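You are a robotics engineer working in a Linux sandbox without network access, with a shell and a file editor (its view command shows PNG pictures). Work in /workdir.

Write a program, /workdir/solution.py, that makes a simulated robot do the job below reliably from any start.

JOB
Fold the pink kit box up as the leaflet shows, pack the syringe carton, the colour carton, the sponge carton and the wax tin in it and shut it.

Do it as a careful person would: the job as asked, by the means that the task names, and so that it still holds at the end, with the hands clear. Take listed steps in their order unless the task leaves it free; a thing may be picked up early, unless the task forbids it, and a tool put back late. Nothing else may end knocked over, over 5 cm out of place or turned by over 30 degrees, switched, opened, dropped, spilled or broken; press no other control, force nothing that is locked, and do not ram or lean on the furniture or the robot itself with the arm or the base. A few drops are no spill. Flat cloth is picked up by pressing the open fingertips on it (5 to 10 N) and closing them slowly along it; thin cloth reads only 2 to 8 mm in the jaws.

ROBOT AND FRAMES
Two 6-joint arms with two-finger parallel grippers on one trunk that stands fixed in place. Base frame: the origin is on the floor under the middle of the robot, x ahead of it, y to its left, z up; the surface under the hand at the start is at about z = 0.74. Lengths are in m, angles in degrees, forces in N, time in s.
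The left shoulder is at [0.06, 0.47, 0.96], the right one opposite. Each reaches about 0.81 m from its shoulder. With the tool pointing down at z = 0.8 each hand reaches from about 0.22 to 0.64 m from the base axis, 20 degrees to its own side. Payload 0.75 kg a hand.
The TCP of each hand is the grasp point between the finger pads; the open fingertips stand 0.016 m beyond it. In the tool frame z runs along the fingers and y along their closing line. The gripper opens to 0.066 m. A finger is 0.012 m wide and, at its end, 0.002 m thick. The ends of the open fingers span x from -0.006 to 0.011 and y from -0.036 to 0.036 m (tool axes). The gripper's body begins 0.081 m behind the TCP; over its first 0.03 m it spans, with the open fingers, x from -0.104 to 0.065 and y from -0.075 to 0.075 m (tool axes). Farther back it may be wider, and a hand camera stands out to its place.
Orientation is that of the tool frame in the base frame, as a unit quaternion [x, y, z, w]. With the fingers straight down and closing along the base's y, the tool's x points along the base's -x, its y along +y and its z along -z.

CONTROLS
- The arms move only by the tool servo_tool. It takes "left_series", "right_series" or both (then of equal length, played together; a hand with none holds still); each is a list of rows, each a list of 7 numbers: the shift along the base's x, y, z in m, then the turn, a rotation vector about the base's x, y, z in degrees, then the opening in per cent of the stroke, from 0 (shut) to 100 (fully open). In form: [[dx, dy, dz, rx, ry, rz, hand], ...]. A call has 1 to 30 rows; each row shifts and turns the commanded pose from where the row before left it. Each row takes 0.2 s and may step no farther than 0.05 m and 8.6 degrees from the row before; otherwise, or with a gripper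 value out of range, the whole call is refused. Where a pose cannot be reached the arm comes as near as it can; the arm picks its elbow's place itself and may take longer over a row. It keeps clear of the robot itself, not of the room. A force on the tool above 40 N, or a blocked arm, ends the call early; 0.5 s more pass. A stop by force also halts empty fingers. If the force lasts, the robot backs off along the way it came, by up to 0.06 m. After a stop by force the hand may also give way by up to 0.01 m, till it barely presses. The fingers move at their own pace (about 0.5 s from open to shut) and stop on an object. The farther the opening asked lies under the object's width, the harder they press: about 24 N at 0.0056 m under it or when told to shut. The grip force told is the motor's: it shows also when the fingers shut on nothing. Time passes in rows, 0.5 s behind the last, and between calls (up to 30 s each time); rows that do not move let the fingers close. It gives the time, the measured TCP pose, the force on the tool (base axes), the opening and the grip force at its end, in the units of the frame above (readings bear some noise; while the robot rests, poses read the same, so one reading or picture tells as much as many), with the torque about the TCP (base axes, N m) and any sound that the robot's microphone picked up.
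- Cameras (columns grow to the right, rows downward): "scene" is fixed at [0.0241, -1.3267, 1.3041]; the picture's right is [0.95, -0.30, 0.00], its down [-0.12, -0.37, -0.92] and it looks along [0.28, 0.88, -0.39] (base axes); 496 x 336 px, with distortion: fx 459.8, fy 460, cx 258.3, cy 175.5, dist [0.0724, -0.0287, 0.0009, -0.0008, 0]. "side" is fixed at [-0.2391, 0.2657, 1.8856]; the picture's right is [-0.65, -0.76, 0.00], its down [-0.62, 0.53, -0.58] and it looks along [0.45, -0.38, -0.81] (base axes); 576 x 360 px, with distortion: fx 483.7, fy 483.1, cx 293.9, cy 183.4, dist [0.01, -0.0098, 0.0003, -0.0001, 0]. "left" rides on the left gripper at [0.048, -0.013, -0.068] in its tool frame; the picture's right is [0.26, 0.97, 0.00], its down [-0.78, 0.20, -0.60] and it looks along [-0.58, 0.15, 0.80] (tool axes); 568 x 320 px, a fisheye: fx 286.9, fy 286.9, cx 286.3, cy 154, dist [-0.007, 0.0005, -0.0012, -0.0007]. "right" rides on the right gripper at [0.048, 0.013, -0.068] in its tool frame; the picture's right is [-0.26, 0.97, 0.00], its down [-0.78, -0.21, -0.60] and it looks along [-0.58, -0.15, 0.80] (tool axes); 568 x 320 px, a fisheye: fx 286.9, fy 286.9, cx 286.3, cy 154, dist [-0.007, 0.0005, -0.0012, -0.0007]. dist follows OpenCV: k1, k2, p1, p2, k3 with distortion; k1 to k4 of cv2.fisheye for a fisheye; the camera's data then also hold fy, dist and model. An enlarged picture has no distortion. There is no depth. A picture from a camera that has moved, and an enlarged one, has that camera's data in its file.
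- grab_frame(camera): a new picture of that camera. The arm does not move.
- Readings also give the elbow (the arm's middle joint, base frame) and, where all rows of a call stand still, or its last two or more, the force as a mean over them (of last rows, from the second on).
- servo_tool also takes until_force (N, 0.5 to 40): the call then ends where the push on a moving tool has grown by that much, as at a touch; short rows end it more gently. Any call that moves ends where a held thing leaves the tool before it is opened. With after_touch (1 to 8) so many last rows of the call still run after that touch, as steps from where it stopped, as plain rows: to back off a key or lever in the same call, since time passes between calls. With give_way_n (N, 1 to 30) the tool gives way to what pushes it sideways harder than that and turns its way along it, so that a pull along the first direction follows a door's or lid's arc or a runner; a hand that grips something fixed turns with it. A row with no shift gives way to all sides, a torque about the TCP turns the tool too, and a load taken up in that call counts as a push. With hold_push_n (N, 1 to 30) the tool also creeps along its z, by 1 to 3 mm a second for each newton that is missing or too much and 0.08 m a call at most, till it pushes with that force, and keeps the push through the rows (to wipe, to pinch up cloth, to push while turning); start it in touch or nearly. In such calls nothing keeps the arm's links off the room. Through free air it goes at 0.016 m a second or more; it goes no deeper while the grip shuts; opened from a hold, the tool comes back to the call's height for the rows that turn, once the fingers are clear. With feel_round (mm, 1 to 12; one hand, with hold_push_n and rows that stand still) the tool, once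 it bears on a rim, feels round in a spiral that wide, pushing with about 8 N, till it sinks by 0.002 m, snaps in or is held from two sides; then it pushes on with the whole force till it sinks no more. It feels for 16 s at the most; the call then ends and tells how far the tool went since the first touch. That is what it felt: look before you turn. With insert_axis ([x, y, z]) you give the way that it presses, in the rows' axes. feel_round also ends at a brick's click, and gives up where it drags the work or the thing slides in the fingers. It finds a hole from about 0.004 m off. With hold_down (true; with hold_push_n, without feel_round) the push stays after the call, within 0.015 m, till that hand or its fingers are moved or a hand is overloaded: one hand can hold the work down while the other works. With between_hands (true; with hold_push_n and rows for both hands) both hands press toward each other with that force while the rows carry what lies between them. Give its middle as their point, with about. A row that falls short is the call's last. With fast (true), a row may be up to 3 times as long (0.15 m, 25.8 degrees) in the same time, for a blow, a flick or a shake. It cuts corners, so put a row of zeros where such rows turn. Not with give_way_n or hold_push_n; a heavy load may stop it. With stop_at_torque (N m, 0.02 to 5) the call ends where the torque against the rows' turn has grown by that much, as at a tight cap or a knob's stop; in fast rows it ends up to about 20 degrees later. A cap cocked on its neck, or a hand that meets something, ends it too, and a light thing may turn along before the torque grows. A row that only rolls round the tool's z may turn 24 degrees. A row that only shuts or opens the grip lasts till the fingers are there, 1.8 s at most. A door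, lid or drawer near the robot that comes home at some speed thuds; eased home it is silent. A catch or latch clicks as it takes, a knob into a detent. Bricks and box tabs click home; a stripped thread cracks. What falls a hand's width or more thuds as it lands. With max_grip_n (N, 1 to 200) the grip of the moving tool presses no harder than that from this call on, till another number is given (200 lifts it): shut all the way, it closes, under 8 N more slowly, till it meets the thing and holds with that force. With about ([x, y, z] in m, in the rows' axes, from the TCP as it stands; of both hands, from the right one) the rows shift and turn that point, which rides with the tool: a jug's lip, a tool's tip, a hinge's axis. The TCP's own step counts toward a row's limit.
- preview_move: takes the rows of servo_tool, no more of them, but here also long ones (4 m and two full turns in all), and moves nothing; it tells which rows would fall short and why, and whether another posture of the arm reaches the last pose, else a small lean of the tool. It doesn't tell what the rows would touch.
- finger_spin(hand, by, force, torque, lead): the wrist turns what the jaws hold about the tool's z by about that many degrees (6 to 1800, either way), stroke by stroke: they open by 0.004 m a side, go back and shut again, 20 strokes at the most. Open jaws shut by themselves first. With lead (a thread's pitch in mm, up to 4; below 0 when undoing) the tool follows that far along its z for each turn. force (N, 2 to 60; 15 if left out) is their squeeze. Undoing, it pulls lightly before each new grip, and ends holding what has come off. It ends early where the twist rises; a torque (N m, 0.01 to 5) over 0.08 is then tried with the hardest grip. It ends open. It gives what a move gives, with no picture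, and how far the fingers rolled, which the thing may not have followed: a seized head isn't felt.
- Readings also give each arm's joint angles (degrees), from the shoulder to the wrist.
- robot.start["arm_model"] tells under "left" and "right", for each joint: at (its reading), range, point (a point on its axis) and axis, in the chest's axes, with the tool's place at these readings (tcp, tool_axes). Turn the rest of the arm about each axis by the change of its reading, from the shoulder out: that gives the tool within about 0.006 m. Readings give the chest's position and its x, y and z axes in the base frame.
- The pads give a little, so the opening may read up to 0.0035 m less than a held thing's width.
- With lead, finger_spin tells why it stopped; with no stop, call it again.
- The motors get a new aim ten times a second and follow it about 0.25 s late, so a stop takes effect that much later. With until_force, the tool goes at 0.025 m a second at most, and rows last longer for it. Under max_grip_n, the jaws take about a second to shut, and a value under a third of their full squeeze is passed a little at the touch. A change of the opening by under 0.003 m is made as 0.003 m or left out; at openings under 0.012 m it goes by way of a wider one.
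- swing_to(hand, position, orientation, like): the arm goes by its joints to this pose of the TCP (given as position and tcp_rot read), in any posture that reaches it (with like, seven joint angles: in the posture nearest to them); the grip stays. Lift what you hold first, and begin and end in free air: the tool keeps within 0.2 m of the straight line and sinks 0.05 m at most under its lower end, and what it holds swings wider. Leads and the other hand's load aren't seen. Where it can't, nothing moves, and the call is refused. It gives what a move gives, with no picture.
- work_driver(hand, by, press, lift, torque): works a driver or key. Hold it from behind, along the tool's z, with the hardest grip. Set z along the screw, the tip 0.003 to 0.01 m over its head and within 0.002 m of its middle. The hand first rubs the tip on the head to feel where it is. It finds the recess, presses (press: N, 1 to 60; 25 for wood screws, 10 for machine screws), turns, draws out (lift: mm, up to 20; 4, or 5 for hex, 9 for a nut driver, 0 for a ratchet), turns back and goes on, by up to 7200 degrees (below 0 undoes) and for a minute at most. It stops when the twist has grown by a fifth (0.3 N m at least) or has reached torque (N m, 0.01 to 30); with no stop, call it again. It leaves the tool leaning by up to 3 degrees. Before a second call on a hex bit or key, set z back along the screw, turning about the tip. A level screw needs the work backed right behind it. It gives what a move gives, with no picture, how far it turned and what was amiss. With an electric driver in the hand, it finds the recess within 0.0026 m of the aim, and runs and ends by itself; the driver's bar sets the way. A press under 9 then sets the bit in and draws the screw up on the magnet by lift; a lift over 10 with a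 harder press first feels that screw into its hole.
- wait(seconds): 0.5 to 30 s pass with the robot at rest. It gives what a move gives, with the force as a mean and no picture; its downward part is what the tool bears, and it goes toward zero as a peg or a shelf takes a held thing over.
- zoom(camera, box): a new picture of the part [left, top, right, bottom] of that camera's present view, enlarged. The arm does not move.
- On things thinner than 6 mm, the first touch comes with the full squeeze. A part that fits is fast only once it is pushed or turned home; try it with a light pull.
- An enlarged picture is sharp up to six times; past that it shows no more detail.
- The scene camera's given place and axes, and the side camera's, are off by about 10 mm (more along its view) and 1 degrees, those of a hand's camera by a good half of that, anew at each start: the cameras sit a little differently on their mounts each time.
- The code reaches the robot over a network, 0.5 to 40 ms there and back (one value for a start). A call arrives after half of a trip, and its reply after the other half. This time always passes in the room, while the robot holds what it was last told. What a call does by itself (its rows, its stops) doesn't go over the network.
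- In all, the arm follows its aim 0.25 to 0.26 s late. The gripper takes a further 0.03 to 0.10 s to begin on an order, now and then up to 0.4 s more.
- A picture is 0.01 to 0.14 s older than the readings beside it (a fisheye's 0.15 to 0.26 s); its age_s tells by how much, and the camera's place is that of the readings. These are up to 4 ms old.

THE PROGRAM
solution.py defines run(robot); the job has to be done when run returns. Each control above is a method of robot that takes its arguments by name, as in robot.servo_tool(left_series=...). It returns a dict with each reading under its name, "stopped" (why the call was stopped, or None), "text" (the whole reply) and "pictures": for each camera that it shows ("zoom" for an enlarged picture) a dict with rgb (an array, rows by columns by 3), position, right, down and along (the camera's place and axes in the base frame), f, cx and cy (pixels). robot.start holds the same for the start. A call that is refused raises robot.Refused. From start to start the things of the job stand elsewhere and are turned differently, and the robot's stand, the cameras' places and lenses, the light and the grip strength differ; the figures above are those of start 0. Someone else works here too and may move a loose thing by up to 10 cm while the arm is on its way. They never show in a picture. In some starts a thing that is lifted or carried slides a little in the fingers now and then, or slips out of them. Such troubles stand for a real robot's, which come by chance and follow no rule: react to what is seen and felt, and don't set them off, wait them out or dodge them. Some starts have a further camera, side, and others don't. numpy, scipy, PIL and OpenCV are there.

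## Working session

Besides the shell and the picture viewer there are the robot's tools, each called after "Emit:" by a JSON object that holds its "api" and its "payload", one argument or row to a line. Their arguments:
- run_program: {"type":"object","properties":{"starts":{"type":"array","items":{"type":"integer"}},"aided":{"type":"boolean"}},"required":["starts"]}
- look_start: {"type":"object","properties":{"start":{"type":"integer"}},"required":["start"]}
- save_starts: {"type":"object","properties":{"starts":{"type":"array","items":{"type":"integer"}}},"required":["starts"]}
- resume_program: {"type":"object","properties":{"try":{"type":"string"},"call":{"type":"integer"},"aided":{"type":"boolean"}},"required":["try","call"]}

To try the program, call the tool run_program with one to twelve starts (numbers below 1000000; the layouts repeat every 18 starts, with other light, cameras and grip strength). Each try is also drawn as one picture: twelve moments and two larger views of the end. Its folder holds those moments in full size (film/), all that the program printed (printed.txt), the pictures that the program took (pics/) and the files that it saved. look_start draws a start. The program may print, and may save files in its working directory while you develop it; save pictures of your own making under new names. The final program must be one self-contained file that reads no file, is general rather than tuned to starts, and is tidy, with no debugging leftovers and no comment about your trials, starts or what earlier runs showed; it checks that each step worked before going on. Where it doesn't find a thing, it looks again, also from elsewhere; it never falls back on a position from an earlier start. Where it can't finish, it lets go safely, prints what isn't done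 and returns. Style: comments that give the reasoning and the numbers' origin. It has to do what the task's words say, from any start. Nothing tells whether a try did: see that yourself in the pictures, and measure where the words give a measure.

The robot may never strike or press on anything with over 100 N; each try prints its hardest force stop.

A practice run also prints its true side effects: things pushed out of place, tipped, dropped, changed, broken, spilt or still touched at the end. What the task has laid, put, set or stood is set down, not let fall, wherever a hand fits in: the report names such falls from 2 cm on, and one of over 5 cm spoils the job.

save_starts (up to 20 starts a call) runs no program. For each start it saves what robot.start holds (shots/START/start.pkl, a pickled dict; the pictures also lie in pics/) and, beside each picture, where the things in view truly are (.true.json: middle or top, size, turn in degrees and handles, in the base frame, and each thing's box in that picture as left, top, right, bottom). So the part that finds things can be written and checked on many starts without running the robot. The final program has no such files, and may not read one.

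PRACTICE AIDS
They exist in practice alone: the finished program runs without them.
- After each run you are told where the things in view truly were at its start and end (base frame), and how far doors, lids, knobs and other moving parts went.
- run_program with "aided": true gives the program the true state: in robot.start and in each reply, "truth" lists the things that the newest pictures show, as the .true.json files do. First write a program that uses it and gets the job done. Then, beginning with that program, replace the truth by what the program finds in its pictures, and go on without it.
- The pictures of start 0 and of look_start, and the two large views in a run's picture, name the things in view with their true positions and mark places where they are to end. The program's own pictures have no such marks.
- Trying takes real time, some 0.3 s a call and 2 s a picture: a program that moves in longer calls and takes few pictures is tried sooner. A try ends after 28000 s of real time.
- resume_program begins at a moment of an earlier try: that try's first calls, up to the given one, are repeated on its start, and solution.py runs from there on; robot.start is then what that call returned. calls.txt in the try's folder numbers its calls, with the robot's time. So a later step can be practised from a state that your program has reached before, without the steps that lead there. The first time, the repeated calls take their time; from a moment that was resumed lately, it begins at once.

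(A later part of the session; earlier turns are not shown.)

View /workdir/runs/084_start30/film.png

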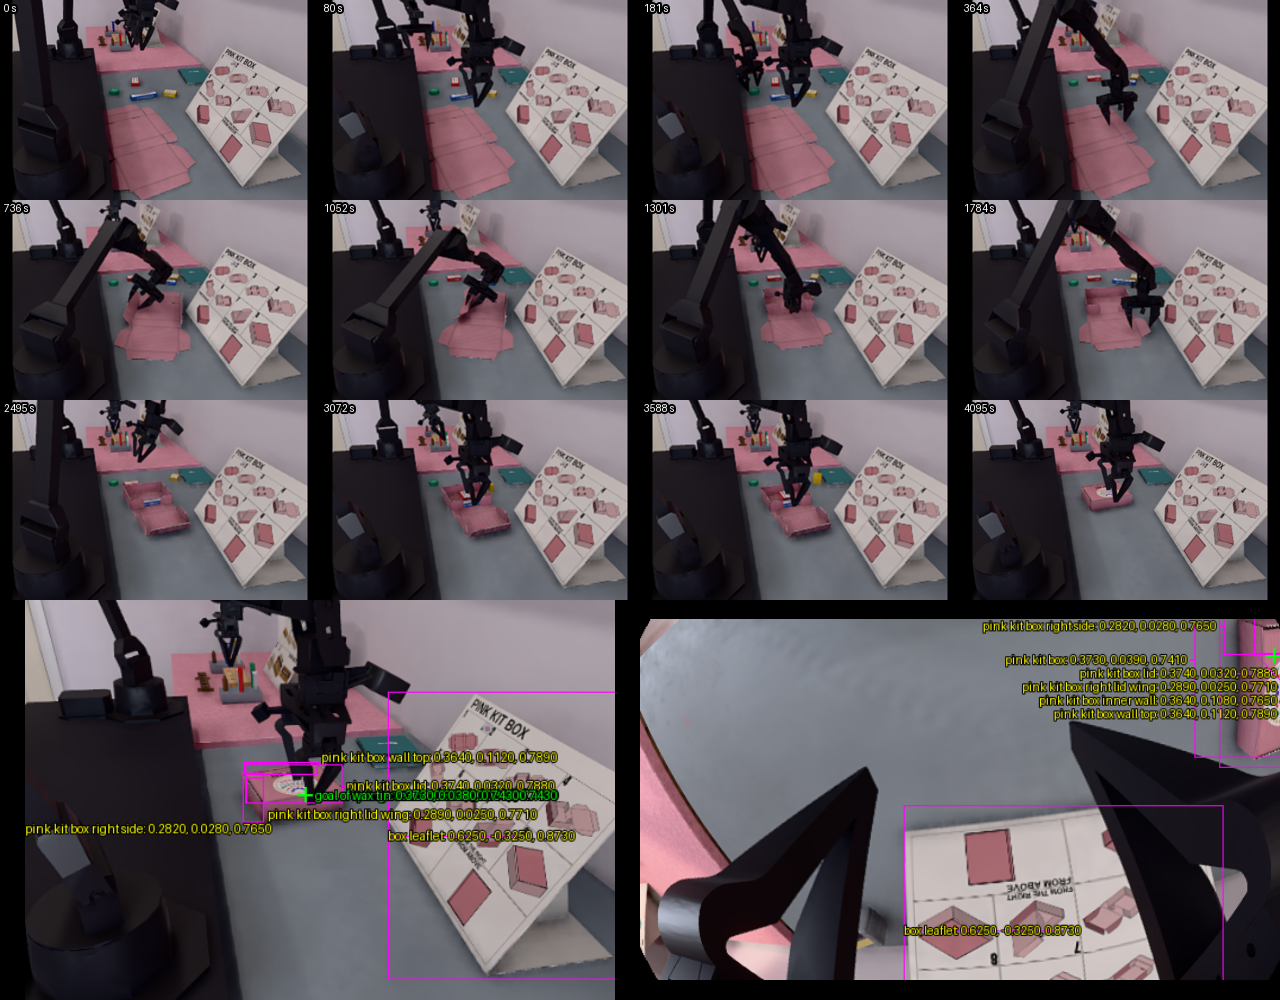

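```bash
cd /workdir; cat src/g_mover.py
```

```text
# ------------------------------------------------------------------------------------ moving things

# What the flat blank and the low fingers round it take up of the table: half width, v from, v to.
WORK_AREA = np.array([(155, -320, 165), (105, -320, 195), (50, -320, 245)])
BOX_AREA = np.array([(150, -320, 105)])  # the same once the front wall is up
ITEM_GRIP = 8  # N: ample for things of some tens of grams, and gentle on light cartons


def beyond_area(area, B, P):
    """How far points P (world) lie outside an area round the box at pose(s) B; the least of them."""
    u, v, _ = np.moveaxis(apply(inv(B)[..., None, :, :], P), -1, 0)
    return np.min([np.max([abs(u) - half, low - v, v - high], 0) for half, low, high in area], 0).min(-1)


def between(A, B, count):
    """Poses on the table, evenly from A to B."""
    a, b = ([*M[:2, 3], heading(M[:, 0])] for M in (A, B))
    return planar(*np.linspace(a, b, count).T)


class Mover(Bench):
    """Moves the things and the box to where the arms can work on them."""

    def __init__(self, robot):
        super().__init__(robot)
        self.site = None  # where the box is to be for the work that needs both arms
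        self.carried = None  # arm, item, grasp, width, and the place that it was taken from

    # ---- things

    def grasps(self, item, packing=False):
        """Tool poses in the item's frame, the width that each grips, and how awkward each is."""
        slack = (0, 25, -25, 45, -45) if item.size[0] > 100 and not packing else (0,)
        grips = item.grips if item.round or not packing else item.grips[:1]
        leans, rolls = ((0, 10, -10), (0,)) if packing else ((0, 15, -15, 30, -30, 42, -42), (0, 13, -13))
        poses, widths, costs = [], [], []
        for grip, flip, lean, roll, along in itertools.product(grips, (0, 180), leans, rolls, slack):
            width = item.size[1] if item.round or grip else item.size[0]
            R = rot(Z, grip + flip - 90) @ rot(X, roll) @ rot(Y, lean) @ DOWN
            # The fingertips end 5 mm above the table, the last 16 mm of the pads round the middle.
            tip = (along, 0, 5 + (width / 2 + 6) * np.sin(np.radians(abs(roll)))) + 8 * R[:, 2] * (1, 1, 0)
            M = frame(R, tip - R @ TIP)
            if apply(M, HULL[HULL[:, 2] < -60])[:, 2].min() > 28:
                poses.append(M)
                widths.append(width)
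                costs.append(abs(lean) * 0.4 + abs(roll) * 1.2 + abs(along) * 0.3 + (width > 50) * 5)
        return np.array(poses), np.array(widths), np.array(costs)

    def clear_of_others(self, item, P):
        """How far points (..., n, 3) are from the other things; the least of them."""
        spare = [np.full(P.shape[:-1], 100.0)]
        for thing in self.items:
            if thing is not item:
                spare.append((abs(apply(inv(thing.pose), P)[..., :2]) - thing.size[:2] / 2).max(-1))
        return np.min(spare, (0, -1))

    def grasp_room(self, arm, item, M, width):
        """Room for the arm, and for its fingers to close on the item, at world poses M."""
        reach = np.stack([width / 2 + 2, width / 2 + 9, np.minimum(width + 16, OPEN) / 2 + 7], -1)
        corners = grid([-8, 14], [-1, 1], [8]).reshape(-1, 3)
        fingers = corners * np.stack(np.broadcast_arrays(1, reach, 1), -1)[..., None, :]
        fingers = apply(M[..., None, :, :], fingers.reshape(*reach.shape[:-1], -1, 3))
        spare = [arm.room(M), arm.room(shift(0, 0, 70) @ M), 2 * self.clear_of_others(item, fingers),
                 2 * self.box.clearance(fingers).min(-1),
                 self.box.clearance(apply(M[..., None, :, :], HULL[HULL[:, 2] < -60])).min(-1) - 20]
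        return np.min(spare, 0)

    def best_grasp(self, arm, item, packing=False):
        """(pose in the item's frame, width) of the arm's best grasp, or None."""
        G, widths, costs = self.grasps(item, packing)
        room = self.grasp_room(arm, item, item.pose @ G, widths)
        k = np.argmax(np.minimum(room, 12) - costs + 100 * np.minimum(room, 0))
        return (G[k], widths[k]) if room[k] > -2 else None

    def free_spot(self, arm, item, grasp, width, keep_free):
        """Where the arm best sets the item down: out of the way and handy for the left hand, or
        failing that nearer to the left arm. Returns None if there is no such place.
        """
        places = grid(np.arange(200, 640, 12), np.arange(-120, 400, 12), np.arange(0, 360, 30)).reshape(-1, 3)
        places = places[norm(places[:, :2] - SHOULDER['left'][:2], axis=1) < 620]
        B = planar(*places.T)
        rim = apply(B[:, None], item.rim)
        # Other things are kept far enough off for a finger to fit between.
        corners = self.box.corners
        box_area = [(abs(corners[:, 0]).max(), corners[:, 1].min(), corners[:, 1].max())]
        spare = np.min([self.table.room(rim).min(-1) - 10, self.clear_of_others(item, rim) - 24,
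                        beyond_area(box_area, self.box.pose, rim) - 18], 0)
        B, rim, spare = B[spare > 0], rim[spare > 0], spare[spare > 0]
        spare = np.minimum(spare, self.grasp_room(arm, item, B @ grasp, width))
        G, widths, costs = self.grasps(item, True)
        handy = self.grasp_room(self.left, item, B[:, None] @ G[costs < 9], widths[costs < 9]).max(-1) - 4
        away = np.min([beyond_area(area, M, rim) for area, M in keep_free], 0)
        # Things go as far out of the way as they can without taking the room of those to follow.
        score = (np.minimum(spare, 8) + np.minimum(handy, 8) + np.minimum(away, 15) + 100 * (away > 0) * (handy > 0)
                 - 0.01 * norm(B[:, :2, 3] - item.pose[:2, 3], axis=1) - 1000 * (spare < 0))
        if len(B) == 0 or score.max() < -500:
            return None
        return B[score.argmax()]

    def pick(self, arm, item, grasp, width):
        """Takes the item, unless a last look shows that it has been moved. Tells if it is held."""
        opening = min(width + 16, OPEN)
        self.park(self.other(arm))
        before = item.pose
        R = (before @ grasp)[:3, :3]
        self.fly(arm, frame(R, before[:3, 3] - R @ (-35, 0, 103)), OPEN)  # all of it in the picture
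        view = arm.look()
        if not self.sight(item, [view], 4):
            # Partly hidden, it is seen too poorly to correct its pose, but well enough to be sure of it.
            if not any(norm(M[:2, 3] - before[:2, 3]) < 20 for _, M in item.sightings(view, self.box)):
                return False
        # The outline does not tell a thing's ends apart, nor the tin's turn.
        turned = 0 if item.round else wrap(heading(item.pose[:, 0]) - heading(before[:, 0]), 180)
        item.pose = planar(*item.pose[:2, 3], heading(before[:, 0]) + turned)
        M = item.pose @ grasp
        if norm(item.pose[:2, 3] - before[:2, 3]) > 15 or abs(turned) > 15 or arm.room(M) < -6:
            return False
        arm.reach([arm.within_reach(shift(0, 0, z) @ M) for z in (55, 22)], opening, within=1.5)
        arm.reach(M, step=8)
        arm.grip(0, ITEM_GRIP, rows=9)
        if abs(arm.width - width + 1) < 6:
            self.carried = (arm, item, grasp, width, item.pose)
            return True
        self.let_go(arm, opening)
        return False

    def let_go(self, arm, opening):
        arm.grip(opening, rows=3)
        self.carried = None
        arm.reach(shift(0, 0, 60) @ arm.pose, step=12)

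    def haul(self, poses, step):
        """Moves the hand that holds an item. Tells whether it still holds it."""
        arm, item, _, width, _ = self.carried
        arm.slipped_at = apply(poses[0], TIP)
        arm.reach(poses, within=1.5, step=step, turn=5)
        if abs(arm.width - width + 1) > 7:
            item.pose, item.fallen = planar(*arm.slipped_at[:2], 0), True
            self.let_go(arm, OPEN)
        return self.carried is not None

    def hold_over(self, target, height):
        """Takes the held item over a place, with its underside at a height. Tells if it is held."""
        arm, _, grasp, _, _ = self.carried
        over = [shift(0, 0, height + apply(grasp, TIP)[2] - apply(P, TIP)[2]) @ P for P in (arm.goal, target @ grasp)]
        return self.haul(over[:1], 10) and self.haul(over[1:], 15)

    def bring(self, target, height):
        """Carries the held item at a height, and sets it down at the target."""
        arm, item, grasp, width, _ = self.carried
        if self.hold_over(target, height) and self.haul([shift(0, 0, 9) @ target @ grasp], 8):
            arm.move([target @ grasp] * 3, step=3)
            item.pose, item.fallen = planar(*target[:2, 3], heading(target[:, 0])), False
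            self.let_go(arm, min(width + 10, OPEN))

    def rake(self, item):
        """Draws an item 35 mm under the shut fingertips, to where it is easier to take.

        One that leans on a wall slides down flat on the way.
        """
        middle, ways = item.pose[:3, 3] * (1, 1, 0), np.c_[35 * unit(np.arange(0, 360, 20)), np.zeros(18)]
        ends = frame(p=ways) @ item.pose
        G, widths, _ = self.grasps(item)
        rim = apply(ends[:, None], item.rim)
        room = np.max([self.grasp_room(arm, item, ends[:, None] @ G, widths) for arm in self.rig.arms], (0, 2))
        way = ways[np.argmax(np.minimum(room, 5) + np.minimum(self.box.clearance(middle + ways), 60)
                             + 0.3 * np.minimum(self.clear_of_others(item, rim), 5)
                             - 1000 * (self.table.room(rim).min(-1) < 5))]
        for lean, arm, yaw in itertools.product((0, 20, 40, 55), self.rig.arms, (0, 45, -45, 90, -90)):
            M = hand(middle, yaw, lean, heading(SHOULDER[arm.side] - middle))
            if arm.room(frame(p=np.array([20 * Z, 80 * Z, way + 20 * Z])) @ M).min() > 0:
                break
        else:
            raise Trouble('neither arm reaches the %s' % item.name)
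        self.park(self.other(arm))
        self.fly(arm, shift(0, 0, 75) @ M, 0, within=2)
        drawn = 0
        for _ in range(35):
            # The aim stays a little under the tips, so they sink until they bear with some 7 N.
            height = apply(arm.pose, TIP)[2]
            arm.move([frame(p=way * drawn / 7 + (height - 1.5) * Z) @ M] * 3, push=-4 * Z)
            drawn += drawn > 0 or apply(arm.pose, TIP)[2] > height - 0.7
            if drawn > 7 or height < 13:
                break
        self.lift_off(arm)
        item.pose = frame(p=way * min(drawn / 7, 1)) @ item.pose

    def lies_packed(self, item):
        """Whether it was set down in its slot, or at least lies in the box where no hand can get at it.

        The limits allow for the 4 mm by which a sighting errs.
        """
        M = inv(self.box.pose) @ item.pose
        u, v, _ = apply(M, item.rim).T
        if item.fallen or not self.box.locked.any() or abs(u).max() > 95 or v.min() < -81 or v.max() > 74:
            return False
        turn = 0 if item.round else wrap(heading(M[:, 0]) - item.slot[2] + item.grips[0] - 90, 180)
        in_slot = norm(M[:2, 3] - item.slot[:2]) < 11 and abs(turn) < 15
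        return in_slot or not any(self.best_grasp(arm, item) for arm in self.rig.arms)

    def stow(self, item, keep_free):
        """Gets an item out of the areas given, to where the left hand can take it for packing."""
        def done():
            item.packed = self.lies_packed(item)
            away = min(beyond_area(area, M, apply(item.pose, item.rim)) for area, M in keep_free)
            return item.packed or away > -4 and not item.fallen and self.best_grasp(self.left, item, True)

        misses = rakes = 0
        if not done():
            self.find(item)
        for _ in range(10):
            if done():
                return
            grasps = [(arm, grasp) for arm in self.rig.arms if (grasp := self.best_grasp(arm, item))]
            if not grasps or misses == 2:
                self.rake(item)
                misses, rakes = 0, rakes + 1
                item.fallen &= rakes < 4  # it is flat by now, but too closely hemmed in to be lifted
            else:
                for arm, grasp in grasps:
                    spot = self.free_spot(arm, item, *grasp, keep_free)
                    if spot is not None and (item.fallen or norm(untwist(inv(spot) @ item.pose)) > 15):
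                        break
                else:
                    break
                misses = 0 if self.pick(arm, item, *grasp) else misses + 1
                if not misses:
                    self.bring(spot, 32 + (self.box.top if self.box.top > 10 else 0))
            self.find(item)
        if not done():
            raise Trouble('the %s could not be put out of the way' % item.name)

    def make_way(self, area, poses):
        """Stows every loose thing that lies in the area round any of these poses of the box."""
        keep_free = [(area, M) for M in poses] + [(WORK_AREA if self.box['wall top'] < 70 else BOX_AREA, self.site)]
        for item in sorted(self.items, key=lambda item: norm(item.pose[:3, 3] - SHOULDER['left'])):
            if not item.packed:
                self.stow(item, keep_free)

    # ---- the box

    def work(self, arm, poses, opening=None, push=None, **options):
        """Arm.move with poses and force in the box frame."""
        B = self.box.pose
        return arm.move(B @ np.asarray(poses), opening, None if push is None else B[:3, :3] @ push, **options)

    def hover(self, arm, M, opening):
        """Goes to a pose of the box frame and looks; if the box has been moved, goes after it."""
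        for _ in range(3):
            before = self.box.pose
            self.fly(arm, before @ M, opening)
            if not self.box.update(arm.look()):
                self.observe(arm)
                if norm(untwist(inv(before) @ self.box.pose)) < 4:
                    return self.fly(arm, self.box.pose @ M, opening)
            elif norm(untwist(inv(before) @ self.box.pose)) < 8:
                return None
            if arm.room(self.box.pose @ M) < 0:
                break
        raise Trouble('the box is not where it was')

    def press(self, arm, pose_at, force, lean=0, sideways=NO_PUSH):
        """Sets the fingertips down on flat card, pose_at(height of the tips), and keeps them pressed.

        The aim first goes as far under the card as the soft arm needs for that force; the robot's
        own control, which pushes along the fingers, then only has to trim it.
        """
        arm.reach(self.box.pose @ pose_at(8), within=1.5)
        self.work(arm, [pose_at(z) for z in (5.5, CARD, CARD, CARD, CARD)], push=sideways - (force - 1) * Z)
        self.work(arm, [pose_at(CARD)] * 4, **holding(force, lean))

    def unload(self, arm):
        """Takes the force off until the tips have just left the card."""
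        M, pressed = arm.goal, apply(arm.pose, TIP)[2]
        for rise in range(2, 16, 3):
            arm.move([shift(0, 0, rise) @ M] * 3, push=NO_PUSH)
            if apply(arm.pose, TIP)[2] > pressed + 0.7:
                break
        arm.trust = 0

    def release(self, arm):
        """Opens the jaws about the fingertip that bears the load. Opened under load, they would
        drive that tip into the card, where it sticks fast.
        """
        self.unload(arm)
        was, clear = arm.width, shift(0, 0, 3) @ arm.goal
        arm.move([clear] * 2)
        widths = np.linspace(was, OPEN, int((OPEN - was) / 5) + 2)[1:]
        arm.move([clear @ shift(0, -arm.finger * (w - was) / 2, 0) for w in widths], widths, max_grip_n=200)
        arm.finger = 0

    def lift_off(self, arm, height=70):
        """Takes the force off before moving away: a pressed tip would drag the card along."""
        self.unload(arm)
        arm.finger = 0
        arm.reach(shift(0, 0, height) @ arm.pose)

    def room_at(self, B, needs):
        """The least room, with the box at pose(s) B, for it and for (arm, pose, force) in its frame."""
        corners = apply(B[..., None, :, :], self.box.corners)
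        spare = [self.rig.leaflet.distance(corners).min(-1) - 10, corners[..., 0].min(-1) - 110,
                 self.table.room(apply(B[..., None, :, :], grid([-75, 75], [-200, 70], [0]).reshape(-1, 3))).min(-1) - 5]
        return np.min(spare + [arm.room(B @ M, B[..., :3, :3] @ push) for arm, M, push in needs], 0)

    def best_place(self, needs, near, yaws=tuple(range(-20, 21, 4))):
        """The box's pose with the most room, up to 18 mm, and of those the nearest to a given one."""
        places = grid(np.arange(280, 480, 10), np.arange(-300, 100, 10), yaws).reshape(-1, 3)
        B = planar(*places.T)
        room = self.room_at(B, needs)
        way = norm((places - (*near[:2, 3], heading(near[:, 0]))) * (1, 1, 4), axis=1)
        k = np.argmax(np.minimum(room, 18) + 10 * np.minimum(room - 1, 0) - 0.08 * way)
        if room[k] < -8:
            raise Trouble('there is no place for the box at which the arms can do the next step')
        return B[k]

    def ensure(self, needs):
        """Moves the box, and things in its way, until it lies where these poses can be taken."""
        area = WORK_AREA if self.box['wall top'] < 70 else BOX_AREA
        for attempt in range(6):
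            box, room = self.box, self.room_at(self.box.pose, needs)
            target = box.pose if room > 0 else self.best_place(needs, between(box.pose, self.site, 4)[2])
            # The margins in Arm.room leave a few mm in hand, for where no place is much better.
            if room > min(self.room_at(target, needs) - 4, 0 if attempt < 3 else -5):
                return self.make_way(area, [box.pose])
            hold, move = self._best_hold(self._side_holds(), target), self.carry
            if not hold:
                # Dragging cannot turn the box. If that is needed, it brings a side within reach.
                level = planar(*target[:2, 3], heading(box.pose[:, 0]))
                with suppress(Trouble):
                    level = self.best_place(needs, box.pose, [heading(box.pose[:, 0])])
                hold, move = self._best_hold(self._flat_holds(), level), self.drag
            if not hold:
                raise Trouble('neither arm can move the box')
            self.make_way(area, between(box.pose, hold[-1], 5))
            self.park(self.other(hold[0]))
            riders = [(item, inv(box.pose) @ item.pose) for item in self.items if item.packed]
            move(*hold)
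            for item, M in riders:
                item.pose = box.pose @ M
        raise Trouble('the box could not be moved to where the arms can work on it')

    def _side_holds(self):
        """(cost, arm, pose, force) for taking a raised side by its faces, 20 mm below its top."""
        box = self.box
        return [(abs(v) / 8, arm, hand(box.points(name, (s * 118, v, CARD / 2)), yaw, s * (90 - box[name])), NO_PUSH)
                for name, s in (('near side', -1), ('far side', 1)) if box[name] > 65
                for arm, v, yaw in itertools.product(self.rig.arms, (0, -40, 40), (90, -90))]

    def _flat_holds(self):
        """The same for pressing two fingertips on bare, flat card."""
        places = (-160,) if any(item.packed for item in self.items) else (-60, 0, -150, 60)
        return [(abs(v + 60) / 10 + lean / 5, arm, hand((0, v, 0), 0, lean, 180), -14 * Z)
                for arm in self.rig.arms for v in places for lean in (0, 25) if v < 60 or self.box.top < 30]

    def _best_hold(self, holds, target):
        """The arm and pose with room for the longest part of the way, and where that part ends."""
        way = between(self.box.pose, target, 7)
        rooms = np.array([np.minimum.accumulate(arm.room(way @ M, push)) for _, arm, M, push in holds])
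        if not holds or rooms[:, 1].max() <= 0:
            return None
        k = np.argmax(100 * (rooms > 0).sum(1) + np.clip(rooms[:, -1], 0, 15) - [hold[0] for hold in holds])
        return holds[k][1], holds[k][2], way[(rooms[k] > 0).sum() - 1]

    def drag(self, arm, M, target):
        """Slides the box under two pressed fingertips: card grips them better than the table."""
        self.hover(arm, shift(0, 0, 70) @ M, OPEN)
        self.press(arm, lambda z: shift(0, 0, z) @ M, 13)
        way = (target @ M - self.box.pose @ M)[:3, 3]
        arm.move([arm.goal] * 2, push=6 * way / (norm(way) + 1e-9) - 14 * Z)
        arm.move(target @ shift(0, 0, CARD) @ M, step=5, **holding(12))
        self.lift_off(arm)
        self.box.pose = target
        self.observe(arm)

    def carry(self, arm, M, target):
        """Slides and turns the box by a raised side."""
        self.hover(arm, M @ shift(0, 0, -70), OPEN)
        arm.reach(self.box.pose @ M @ shift(0, 0, -30), 36)
        arm.reach(self.box.pose @ M, within=2, step=12)
        arm.grip(0, 16, rows=7)
        arm.reach(between(self.box.pose, target, 3)[1:] @ shift(0, 0, 2) @ M, step=10, turn=3)
        arm.reach(target @ M, within=2)
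        self.box.pose = target
        arm.grip(30, rows=3)
        arm.reach(target @ M @ shift(0, 0, -50), step=15)
        self.observe(arm)


def holding(force, lean=0):
    """Options under which the robot keeps a downward force, also after the call."""
    return {'hold_push_n': float(force * np.cos(np.radians(lean))), 'hold_down': True}
```

```bash
cd /workdir; cat src/d_things.py; cat src/f_bench.py
```

```text
# ------------------------------------------------------------------- the other things on the table

class Item:
    """One of the four things to pack, told from the others by its colour and its size."""

    def __init__(self, name, size, hue, saturation, slot, grips):
        self.name, self.size, self.hue, self.saturation = name, np.array(size, float), hue, saturation
        self.slot, self.grips = slot, grips
        self.round = size[0] == size[1]
        self.pose = None  # of the middle of its underside, x along its length
        self.packed = False
        self.fallen = False  # it slipped from the fingers, and has not been set down since
        corners = self.outline()
        self.rim = corners if self.round else np.concatenate(np.linspace(corners, np.roll(corners, 1, 0), 5)[1:])

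    def outline(self, size=None):
        """Its corners on the table, in its own frame."""
        a, b, _ = (self.size if size is None else size) / 2
        if self.round:
            return np.c_[a * unit(np.arange(0, 360, 15)), np.zeros(24)]
        return np.array([(a, b, 0), (-a, b, 0), (-a, -b, 0), (a, -b, 0)])

    def _own_colour(self, rgb):
        """Which pixels have its colour; also their saturation and brightness."""
        hue, saturation, value = cv2.split(cv2.cvtColor(rgb / 255, cv2.COLOR_RGB2HSV))
        own = (abs(wrap(hue - self.hue[0])) < self.hue[1]) & (saturation > self.saturation[0]) & (value > 0.14)
        return own, saturation, value

    def match_in(self, view, box):
        """How well (0 to 1) its top is seen between the box's walls, and at what pose.

        The shaded floor in there is deep red, which spoils outlines. So this goes by the white
        label within its 4 mm border of colour; the tin is green all over.
        """
        plan = grid(np.arange(-100, 101), np.arange(-85, 86), [CARD + self.size[2]])[:, :, 0]
        colours, hidden = view.colours_at(apply(box.pose, plan))
        own, saturation, _ = self._own_colour(colours * view.arm.balance)
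        own, plain = np.float32(own & ~hidden), np.float32((saturation < 0.3) & ~hidden)
        reach, best = np.ceil(norm(self.size[:2]) / 2), (0, None)
        around = grid(*[np.arange(-reach, reach + 1)] * 2, [0])[:, :, 0]

        def share(image, part):
            return cv2.filter2D(image, -1, np.float32(part / part.sum()), borderType=cv2.BORDER_CONSTANT)

        for yaw in range(0, 1 if self.round else 180, 3):
            P = abs(apply(planar(0, 0, -yaw), around)[..., :2])
            depth = self.size[0] / 2 - norm(P, axis=-1) if self.round else (self.size[:2] / 2 - P).min(-1)
            score = share(own, (0 < depth) & (depth < 4)) * share(np.maximum(plain, own * self.round), depth > 5)
            k = np.unravel_index(score.argmax(), score.shape)
            best = max(best, (score[k], box.pose @ planar(*plan[k][:2], yaw)), key=lambda found: found[0])
        return best

    def sightings(self, view, box):
        """(misfit in mm, pose) for each patch of its colour, were it the item lying on the table."""
        own, saturation, value = self._own_colour(view.smooth * view.arm.balance)
        mask = np.uint8(own & ~view.blind)
        _, specks, sizes, _ = cv2.connectedComponentsWithStats(mask)
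        rows, columns = np.nonzero(mask & (sizes[specks, cv2.CC_STAT_AREA] > 12))
        eye, rays = view.pose[:3, 3], view.rays(np.c_[columns, rows])
        ground = eye + rays * -eye[2] / np.minimum(rays[:, 2:], -0.01)
        card = panel_frames(box.angles)
        on_card = np.isfinite(first_hit(card, *(apply(inv(box.pose), P) for P in (eye, ground))))
        keep = (rays[:, 2] < -0.35) & (saturation[rows, columns] > np.take(self.saturation, on_card))
        # Deep in the box's corners the card is as red as the colour carton, but under half as bright.
        keep &= ~on_card | (value[rows, columns] > 0.5 * np.percentile(np.r_[0, value[rows, columns][keep]], 80))
        rows, columns, ground = rows[keep], columns[keep], ground[keep, :2]
        # A white label covers most of the top, so coloured parts within 44 mm are joined up.
        cells = tuple(np.clip((ground - eye[:2]) / 4 + 300, 0, 599).astype(int).T)
        plan = np.zeros((600, 600), np.uint8)
        plan[cells] = 1
        patches = cv2.connectedComponents(cv2.dilate(plan, np.ones((11, 11))))[1][cells]
        beside_robot = cv2.dilate(np.uint8(view.blind), np.ones((5, 5)))[rows, columns] > 0
        area, found = sizes[specks[rows, columns], cv2.CC_STAT_AREA], []
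        for k in np.flatnonzero(np.bincount(patches) > 60):
            # Small specks may be bits of its border, or shadows of a like hue next to it.
            parts = [(patches == k) & (area > share * area[patches == k].max()) for share in (0, 0.25)]
            found.append(min((self._fit(ground[part], beside_robot[part], eye, box) for part in parts),
                             key=lambda sighting: sighting[0]))
        return found

    def _fit(self, ground, beside_robot, eye, box):
        """Misfit and pose for the points on the table that a patch hides from the lens.

        They must reach as far in each direction as those that the item's bottom and top would hide,
        unless the fingers or a wall are in the way there.
        """
        ways = unit(np.arange(0, 360, 10))
        shadow = ground @ ways.T
        extent, outermost = shadow.max(0), shadow.argmax(0)
        beyond = np.c_[ground[outermost] + 6 * ways, np.zeros(len(ways))]
        hits = first_hit(panel_frames(box.angles), *(apply(inv(box.pose), P) for P in (eye, beyond)))
        whole = ~beside_robot[outermost] & ~(hits < 1 - 25 / eye[2])
        grow = eye[2] / (eye[2] - self.size[2])

        def misfit(x):
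            bottom = apply(planar(*x[:3]), self.outline())[:, :2]
            both = np.r_[bottom, eye[:2] + (bottom - eye[:2]) * grow]
            over = extent - (both @ ways.T).max(0) - x[3]
            return np.r_[np.where(whole | (over > 0), over, 0), 3 * x[3]]

        middle = shadow.mean(0)[[0, 9]]
        start = min(([*middle, yaw, 0] for yaw in range(0, 180, 15)), key=lambda x: misfit(x).std())
        best = least_squares(misfit, start, max_nfev=20)
        return np.sqrt((best.fun ** 2).mean()) + 8 * (1 - whole.mean()), planar(*best.x[:3])


def kit_items():
    """Sizes as measured on pictures. A slot is (u, v, the hand's yaw) in the box; the slots leave
    6 mm or more round each thing, and room for the fingers in this order. Grips are the headings of
    the closing line in the thing's own frame that fit the jaws, the one used for packing first.
    """
    return [Item('syringe carton', (125, 30, 19), (222, 17), (0.36, 0.36), (0, -49, 0), (90,)),
            Item('colour carton', (72, 42, 19), (354, 10), (0.45, 0.68), (0, 20, -90), (90,)),
            Item('sponge carton', (56, 40, 19), (45, 12), (0.28, 0.35), (50, 10, 0), (0, 90)),
            Item('wax tin', (48, 48, 19), (163, 17), (0.22, 0.22), (-51, 12, 0), (90, 0, 45, 135))]


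def white_balance(views, box):
    """Gains that take a camera's colour cast away: the card is then (1, 0.70, 0.80) in hue."""
    card = [np.array([[1, 0.7, 0.8]])]
    for view in views:
        colours, hidden = view.colours_at(apply(box.pose, grid(np.arange(-80, 81, 8), np.arange(-250, 151, 8), [CARD])[:, :, 0]))
        card.append(colours[~hidden] / (colours[~hidden, :1] + 1))
    return np.float32(card[0][0] / np.median(np.concatenate(card), 0))


class Leaflet:
    """The leaning sheet behind the blank, found by triangulating its print."""

    SIZE = (420, 306)  # width, and height along the sheet, measured on pictures

    def __init__(self, views):
        P = self._raised_points(views)
        rng, best = np.random.default_rng(0), np.zeros(len(P), bool)
        for _ in range(400 if len(P) > 3 else 0):
            a, b, c = P[rng.choice(len(P), 3, replace=False)]
            n = np.cross(b - a, c - a)
            n *= -np.sign(n[0]) / (norm(n) + 1e-9)
            on = abs((P - a) @ n) < 3
            if n[0] < -0.5 and 0.1 < n[2] < 0.8 and on.sum() > best.sum():
                best = on
        if best.sum() < 25:
            raise Trouble('the leaflet was not found')
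        P = P[best]
        n = np.linalg.svd(P - P.mean(0), full_matrices=False)[2][2]
        n *= -np.sign(n[0])
        along = np.cross(n, Z) / norm(n[:2])
        up = np.cross(along, n)
        foot = P.mean(0) - up * P[:, 2].mean() / up[2]
        ends = np.sort((P - foot) @ along)[[2, -3]]
        # The print, matched between pictures, comes within 40 mm of the sheet's left end, or within
        # 80 mm if there is little of it. The right end is mostly out of sight.
        left = max(ends[1] + 40, ends[0] + self.SIZE[0] - 80)
        right = min(ends[0] - 40, ends[1] - self.SIZE[0])
        self.half = (left - right) / 2
        self.pose = frame(np.c_[along, up, n], foot + along * (left + right) / 2)

    @staticmethod
    def _raised_points(views):
        sift, matcher, features, points = cv2.SIFT_create(), cv2.BFMatcher(), [], [np.zeros((0, 3))]
        for view in views:
            keys, looks = sift.detectAndCompute(cv2.cvtColor(view.rgb, cv2.COLOR_RGB2GRAY), np.uint8(~view.blind))
            if len(keys) > 10:
                features.append((view.pose[:3, 3], view.rays(np.array([k.pt for k in keys])), looks))
        for (a, rays_a, looks_a), (b, rays_b, looks_b) in itertools.combinations(features, 2):
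            pairs = [(m.queryIdx, m.trainIdx) for m, second in matcher.knnMatch(looks_a, looks_b, 2)
                     if m.distance < 0.8 * second.distance]
            i, j = np.array(pairs, int).reshape(-1, 2).T
            n = np.cross(rays_a[i], rays_b[j])
            spread = norm(n, axis=1) + 1e-9
            P = a + rays_a[i] * ((np.cross(b - a, rays_b[j]) * n).sum(1) / spread ** 2)[:, None]
            meet = (abs(n @ (b - a)) / spread < 3) & (spread > 0.15)
            points.append(P[meet & (P > (350, -750, 25)).all(1) & (P < (950, 250, 400)).all(1)])
        return np.concatenate(points)

    def distance(self, P):
        """How far points are from the sheet and the stand behind it."""
        x, y, z = np.moveaxis(apply(inv(self.pose), P), -1, 0)
        beyond = np.stack([abs(x) - self.half, y - self.SIZE[1], z], -1)
        return norm(np.maximum(beyond, 0), axis=-1) + np.minimum(beyond.max(-1), 0)


class TableMap:
    """Where the table top is bare, in cells of 4 mm."""

    CELLS = grid(np.arange(120, 760, 4), np.arange(-700, 520, 4), [0])[:, :, 0].astype(float)

    def __init__(self, views, box, items):
        covered = panel_at(apply(inv(box.pose), self.CELLS)) >= 0
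        ring = (cv2.dilate(np.uint8(covered), np.ones((13, 13))) > cv2.dilate(np.uint8(covered), np.ones((5, 5))))
        votes = np.zeros(covered.shape)
        for arm in {view.arm for view in views}:
            seen = []
            for view in (v for v in views if v.arm is arm):
                colours, hidden = view.colours_at(self.CELLS)
                sight = view.pose[:3, 3] - self.CELLS
                steep = sight[..., 2] / norm(sight, axis=-1)
                total = colours.sum(-1, keepdims=True) + 1
                seen.append((np.concatenate([colours / total, np.log(total)], -1), ~hidden * (steep > 0.4) * steep ** 2))
            # Each camera has a colour cast of its own; the table's colour is that round the blank.
            samples = np.concatenate([colours[ring & (weight > 0)] for colours, weight in seen])
            for colours, weight in seen if len(samples) else ():
                off = abs(colours - np.median(samples, 0))
                votes += weight * np.where((off[..., :3].max(-1) < 0.028) & (off[..., 3] < 0.8), 1, -1)
        # The blank and the four things will not stay; under and right beside them is table.
        bare = np.uint8((votes > 0) | (cv2.dilate(np.uint8(covered), np.ones((5, 5))) > 0))
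        for item in items:
            corners = apply(item.pose, item.outline(item.size + 40))
            cv2.fillPoly(bare, [np.round((corners - self.CELLS[0, 0])[:, 1::-1] / 4).astype(np.int32)], 1)
        bare = cv2.medianBlur(bare, 5)
        self.spare = 4 * cv2.distanceTransform(bare, cv2.DIST_L2, 3)

    def room(self, P):
        """How far points are from the nearest place that is not bare table."""
        i = np.clip(np.round((P - self.CELLS[0, 0])[..., :2] / 4), 0, np.array(self.spare.shape) - 1).astype(int)
        return self.spare[i[..., 0], i[..., 1]]


# ----------------------------------------------------------------------------- looking and finding

PARKING = {'left': np.array([290, 340, 230]), 'right': np.array([290, -400, 230])}


class Bench:
    """The scene as it is known, and the ways of looking at it."""

    def __init__(self, robot):
        self.rig = Rig(robot)
        self.left, self.right = self.rig.arms
        self.box, self.items = Box(), kit_items()
        self.calibration, self.table, self.views = None, None, []

    def other(self, arm):
        return self.right if arm is self.left else self.left

    def fly(self, arm, M, opening=None, within=None):
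        """Takes a hand to a pose in the world, over the box and the things."""
        arm.travel(arm.within_reach(M), max(self.box.top, 20) + 35, opening, within)

    def park(self, arm):
        """Takes an arm to its own side, out of the other's way."""
        if norm(apply(arm.pose, TIP) - PARKING[arm.side]) > 30:
            self.fly(arm, hand(PARKING[arm.side]), OPEN)

    def look_round(self):
        """Pictures of the whole table; leaning toward the robot, a camera sees the far side."""
        views = []
        for arm in self.rig.arms:
            self.park(arm)
        for arm, places in ((self.left, (330, 110)), (self.right, (-380, -160))):
            for y, lean in zip(np.repeat(places, 2), (-25, 18, 18, -25)):
                self.fly(arm, hand((300, y, 260), 0, lean), OPEN)
                views.append(arm.look())
            self.park(arm)
        return views

    def survey(self):
        """Finds the flat blank, calibrates the arms on it, and maps what else is on the table."""
        for arm in self.rig.arms:
            arm.travel(hand(PARKING[arm.side] + 30 * Z), 260, OPEN)
        self.views = self.look_round()
        self.calibration = Calibration(self.rig, self.views)
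        self.box.pose = search_box(self.views, self.box.angles, planar(400, -150, 0), 320, 60)
        self.calibration.begin(self.box.pose)
        for view in sorted(self.views, key=self._blank_in_view, reverse=True)[:4]:
            self.calibrate_by(view)
        if not self.calibration.sightings:
            raise Trouble('the flat box was not found')
        for arm in (self.right, self.left):
            if self.calibrate(arm) < 2:
                raise Trouble('the %s camera did not make out the flat box' % arm.side)
            arm.balance = white_balance([v for v in self.views if v.arm is arm], self.box)
            self.park(arm)
        self.rig.leaflet = Leaflet(self.views)
        for item in self.items:
            if not self.sight(item, self.views, 2.5):
                self.find(item)
        self.table = TableMap(self.views, self.box, self.items)

    def _blank_in_view(self, view):
        return (~view.colours_at(apply(self.box.pose, RIM_POINT)[None])[1]).sum()

    def calibrate_by(self, view):
        """Adds a picture to the calibration if it shows the box well."""
        box, sigma = self.box, np.r_[25, 25, 15, 4, 4, 4, np.clip(self.box.doubt, 0.3, 2)]
        fit = Fit(view, box.pose, box.angles, sigma)
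        if fit.share < 0.75:
            fit = max(fit, Fit(view, search_box([view], box.angles, box.pose, 80, 15), box.angles, sigma),
                      key=lambda f: f.found.sum())
        # The first fit's search was drawn to its guess; this one starts from the answer.
        fit = Fit(view, fit.pose, box.angles, np.minimum(sigma, [4] * 3 + [1] * 3 + [2] * len(NAMES)))
        if fit.share < 0.65 or fit.found.sum() < 80:
            return False
        self.calibration.add(view, fit)
        box.pose = self.calibration.solve()
        return True

    def calibrate(self, arm):
        """Looks at the box's near end with the hand turned and leant in ways as it will be at work."""
        s, good = (1 if arm is self.left else -1), 0
        for u, v, distance, yaw, lean, toward in (
                (0, 100, 270, 0, 0, 0), (60, 90, 220, -90, 15, 90), (-60, 100, 200, 0, 40, 90),
                (0, 120, 210, 90, 25, 45), (60, 60, 230, -45, 30, 180), (-80, 110, 190, 0, 25, 20),
                (0, 90, 330, -60, 35, 100), (0, 110, 280, 30, 45, 110), (0, 130, 340, 0, 30, 120),
                (0, 150, 380, -90, 30, 90), (0, 150, 400, -45, 45, 130)):
            v += 50 * (arm is self.right)
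            M = self.box.pose @ looking_at((u, s * v, 0), distance, s * yaw, lean, s * toward)
            # The leaflet stands behind the blank and leans away from it.
            tip = apply(M, TIP)
            if arm.room(M) > 0 and tip[0] < self.box.pose[0, 3] + 60 and apply(inv(self.box.pose), tip)[0] < 60:
                arm.travel(M, 120, OPEN)
                self.views.append(arm.look())
                good += self.calibrate_by(self.views[-1])
            if good == 6:
                break
        return good

    def viewpoints(self, arm, target, distance):
        """Poses from which an arm can look at a point, the plainest first and each unlike the last."""
        home = heading(SHOULDER[arm.side] - target)
        options = grid([0, 60], [0, 45, -45, 90, -90], [0, 15, 30, 45], [home, 180, 0]).reshape(-1, 4)
        options = options[np.argsort(abs(options[:, :3]) @ (0.4, 0.3, 1), kind='stable')]
        poses = np.array([looking_at(target, distance + more, *turns) for more, *turns in options])
        others = apply(self.other(arm).pose, HULL)
        apart = norm(apply(poses[:, None], HULL)[:, :, None] - others, axis=-1).min((1, 2))
        eyes = []
        for M in poses[(arm.room(poses) > 0) & (apart > 90) & (apply(poses, TIP)[:, 2] > self.box.top + 30)]:
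            eye = apply(M, arm.mount[:3, 3])
            if all(norm(eye - before) > 90 for before in eyes):
                eyes.append(eye)
                yield M

    def observe(self, arm, *names, at=None, within=2.5):
        """Looks at the box until it is made out and the named creases are measured; returns the view."""
        box, wanted = self.box, [INDEX[name] for name in names]
        if at is None:
            at = np.mean([box.points(n, CORNERS[INDEX[n]]).mean(0) for n in names or ['base']], 0) * (0.8, 0.9, 1)
        seen = False
        for _, M in zip(range(4), self.viewpoints(arm, apply(box.pose, at), 260)):
            self.fly(arm, M, OPEN)
            view = arm.look()
            seen |= box.update(view)
            if seen and (box.doubt[wanted] < within).all():
                break
        if not seen or (box.doubt[wanted] > 2.5 * within).any():
            raise Trouble('the %s camera did not make out the %s' % (arm.side, ' and '.join(names) or 'box'))
        return view

    def sight(self, item, views, worst):
        """Takes the item's pose from its best sighting in some pictures, if one is good enough."""
        found = [(misfit + (0 if item.pose is None else 0.004 * norm(M[:2, 3] - item.pose[:2, 3])), M)
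                 for view in views for misfit, M in item.sightings(view, self.box)
                 if misfit < worst and 150 < M[0, 3] < 760 and -600 < M[1, 3] < 420]
        if self.box.locked.any():
            # Things in the box score 0.6 to 0.9, and under 0.2 if they are not there.
            found += [(-score, M) for score, M in (item.match_in(view, self.box) for view in views) if score > 0.4]
        if found:
            item.pose = min(found, key=lambda f: f[0])[1]
        return bool(found)

    def find(self, item, arm=None):
        """Looks for an item where it was last seen, and failing that all over the table."""
        for attempt in range(3):
            if item.pose is not None:
                looker = arm or (self.left if item.pose[1, 3] > -100 else self.right)
                self.park(self.other(looker))
                for _ in range(2):
                    # A partial sighting only tells where to look next.
                    for _, M in zip(range(2), self.viewpoints(looker, item.pose[:3, 3], 300)):
                        self.fly(looker, M, OPEN)
                        view = looker.look()
                        if self.sight(item, [view], 2.5 + attempt):
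                            return
                    if not self.sight(item, [view], 9):
                        break
            self.sight(item, self.look_round(), 9)
        raise Trouble('the %s was not found' % item.name)
```

```bash
cd /workdir; awk '$1>=1185 && $1<=1790' runs/084_start30/out.txt | grep -v ' w ' | cut -c1-150 | awk 'NR<=25 || NR%6==0' | head -70; cat src/j_job.py
```

```text
1189   ! servo_tool stopped in row 15 (left hand): the held thing left the tool; the commanded pose is now the measured one
1195 haul LOST
1197    see l ok 308/0.90 [383  31   4] err [ 0.4 -4.6 -0.8]
1380 rake spo to [550 106  96]
1455 rake spo to [602 100 102]
1478 bring [560 180  90]
1486    see r ok 278/0.83 [372  28   6] err None nbe=91(-)?8
1486 watched_pose [372.2  28.5   6.3]
1557    see l ok 185/0.83 [372  27   7] err [ 0.5 -5.1 -0.4] nbe=92(92)
1558 watched_pose [371.6  29.7   6.3]
1746 rake spo to [591 211 156]
1754 watched_pose [371.3  29.3   6.3]
1765 watched_pose [371.5  29.5   6.2]
1774 bring [420  43  97]
1776    see l ok 335/0.89 [371  27   7] err [-0.5 -4.7 -0.4]
1781    see l ok 151/0.84 [372  27   7] err [ 0.2 -5.4 -0.4]
1782    see r ok 264/0.73 [372  28   6] err [ 1.  -3.7 -0.8]
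1782 watched_pose [372.4  28.4   6.2]
# ----------------------------------------------------------------------------------------- the job

# A picture with nothing to fit in it can also end in a numerical error; that is a failed step too.
FAILURES = (Trouble, ValueError, IndexError)


class Job(Packer):
    """The steps in their order, each tried again from a fresh look if it fails."""

    def clear_the_table(self):
        """Chooses where the box is to be folded, and takes the things out of its way."""
        self.site = self.best_place(self.ear_needs() + self.front_needs(), planar(375, -50, 0))
        self.make_way(WORK_AREA, between(self.box.pose, self.site, 5))

    def steps(self):
        """(step, what it achieves, the creases that it may leave anywhere if it fails)."""
        front = ('front wall', 'inner wall')
        return [(self.survey, 'finding the box and the things', ()),
                (self.clear_the_table, 'making room for the box', ()),
                (self.fold_sides, 'folding the sides up', ('near side', 'far side')),
                (self.fold_ears, 'turning the ears in', [name for name in NAMES if 'ear' in name.split()]),
                (self.raise_front, 'raising the front wall', front),
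                (self.roll_front, 'locking the front wall', front),
                (self.fold_wings, 'folding the wings and the flap', ('near wing', 'far wing', 'flap')),
                (self.pack, 'packing the things', ()),
                (self.shut_lid, 'shutting the lid', ('back wall', 'lid', 'flap'))]

    def withdraw(self):
        """Puts a held thing back, and takes the hands off the box: last the one that holds it down."""
        if self.carried:
            with suppress(Trouble):
                self.bring(self.carried[-1], self.box.top + 12)
        for arm in sorted(self.rig.arms, key=lambda arm: arm.load[2], reverse=True):
            if apply(arm.pose, TIP)[2] < self.box.top + 25 or arm.load.any():
                with suppress(Trouble):
                    self.release(arm)
                    arm.reach(arm.pose @ shift(0, 0, -45), step=12)
            with suppress(Trouble):
                self.park(arm)
        self.carried = None

    def take_stock(self, creases):
        """Measures the box anew, these creases from scratch."""
        self.box.doubt = np.maximum(self.box.doubt, 3.5)
        for name in creases:
            self.box.expect(name, self.box[name], 25)
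        arm = self.left if 'front wall' in creases or self.box.pose[1, 3] > 0 else self.right
        for name in creases or ['base']:
            self.observe(arm, name, within=5)
        self.park(arm)

    def attempt(self, step, creases):
        """Tells whether the step was done within four tries."""
        for tried in range(4):
            try:
                if tried and self.table:
                    self.take_stock(creases)
                step()
                return True
            except FAILURES as failure:
                print('%s: %s' % (step.__name__.replace('_', ' '), failure))
                self.withdraw()
        return False


def run(robot):
    job = Job(robot)
    steps = job.steps()
    while steps and job.attempt(steps[0][0], steps[0][2]):
        del steps[0]
    job.withdraw()
    print('Not done: %s.' % ', '.join(what for _, what, _ in steps) if steps else 'The box is packed and shut.')
```

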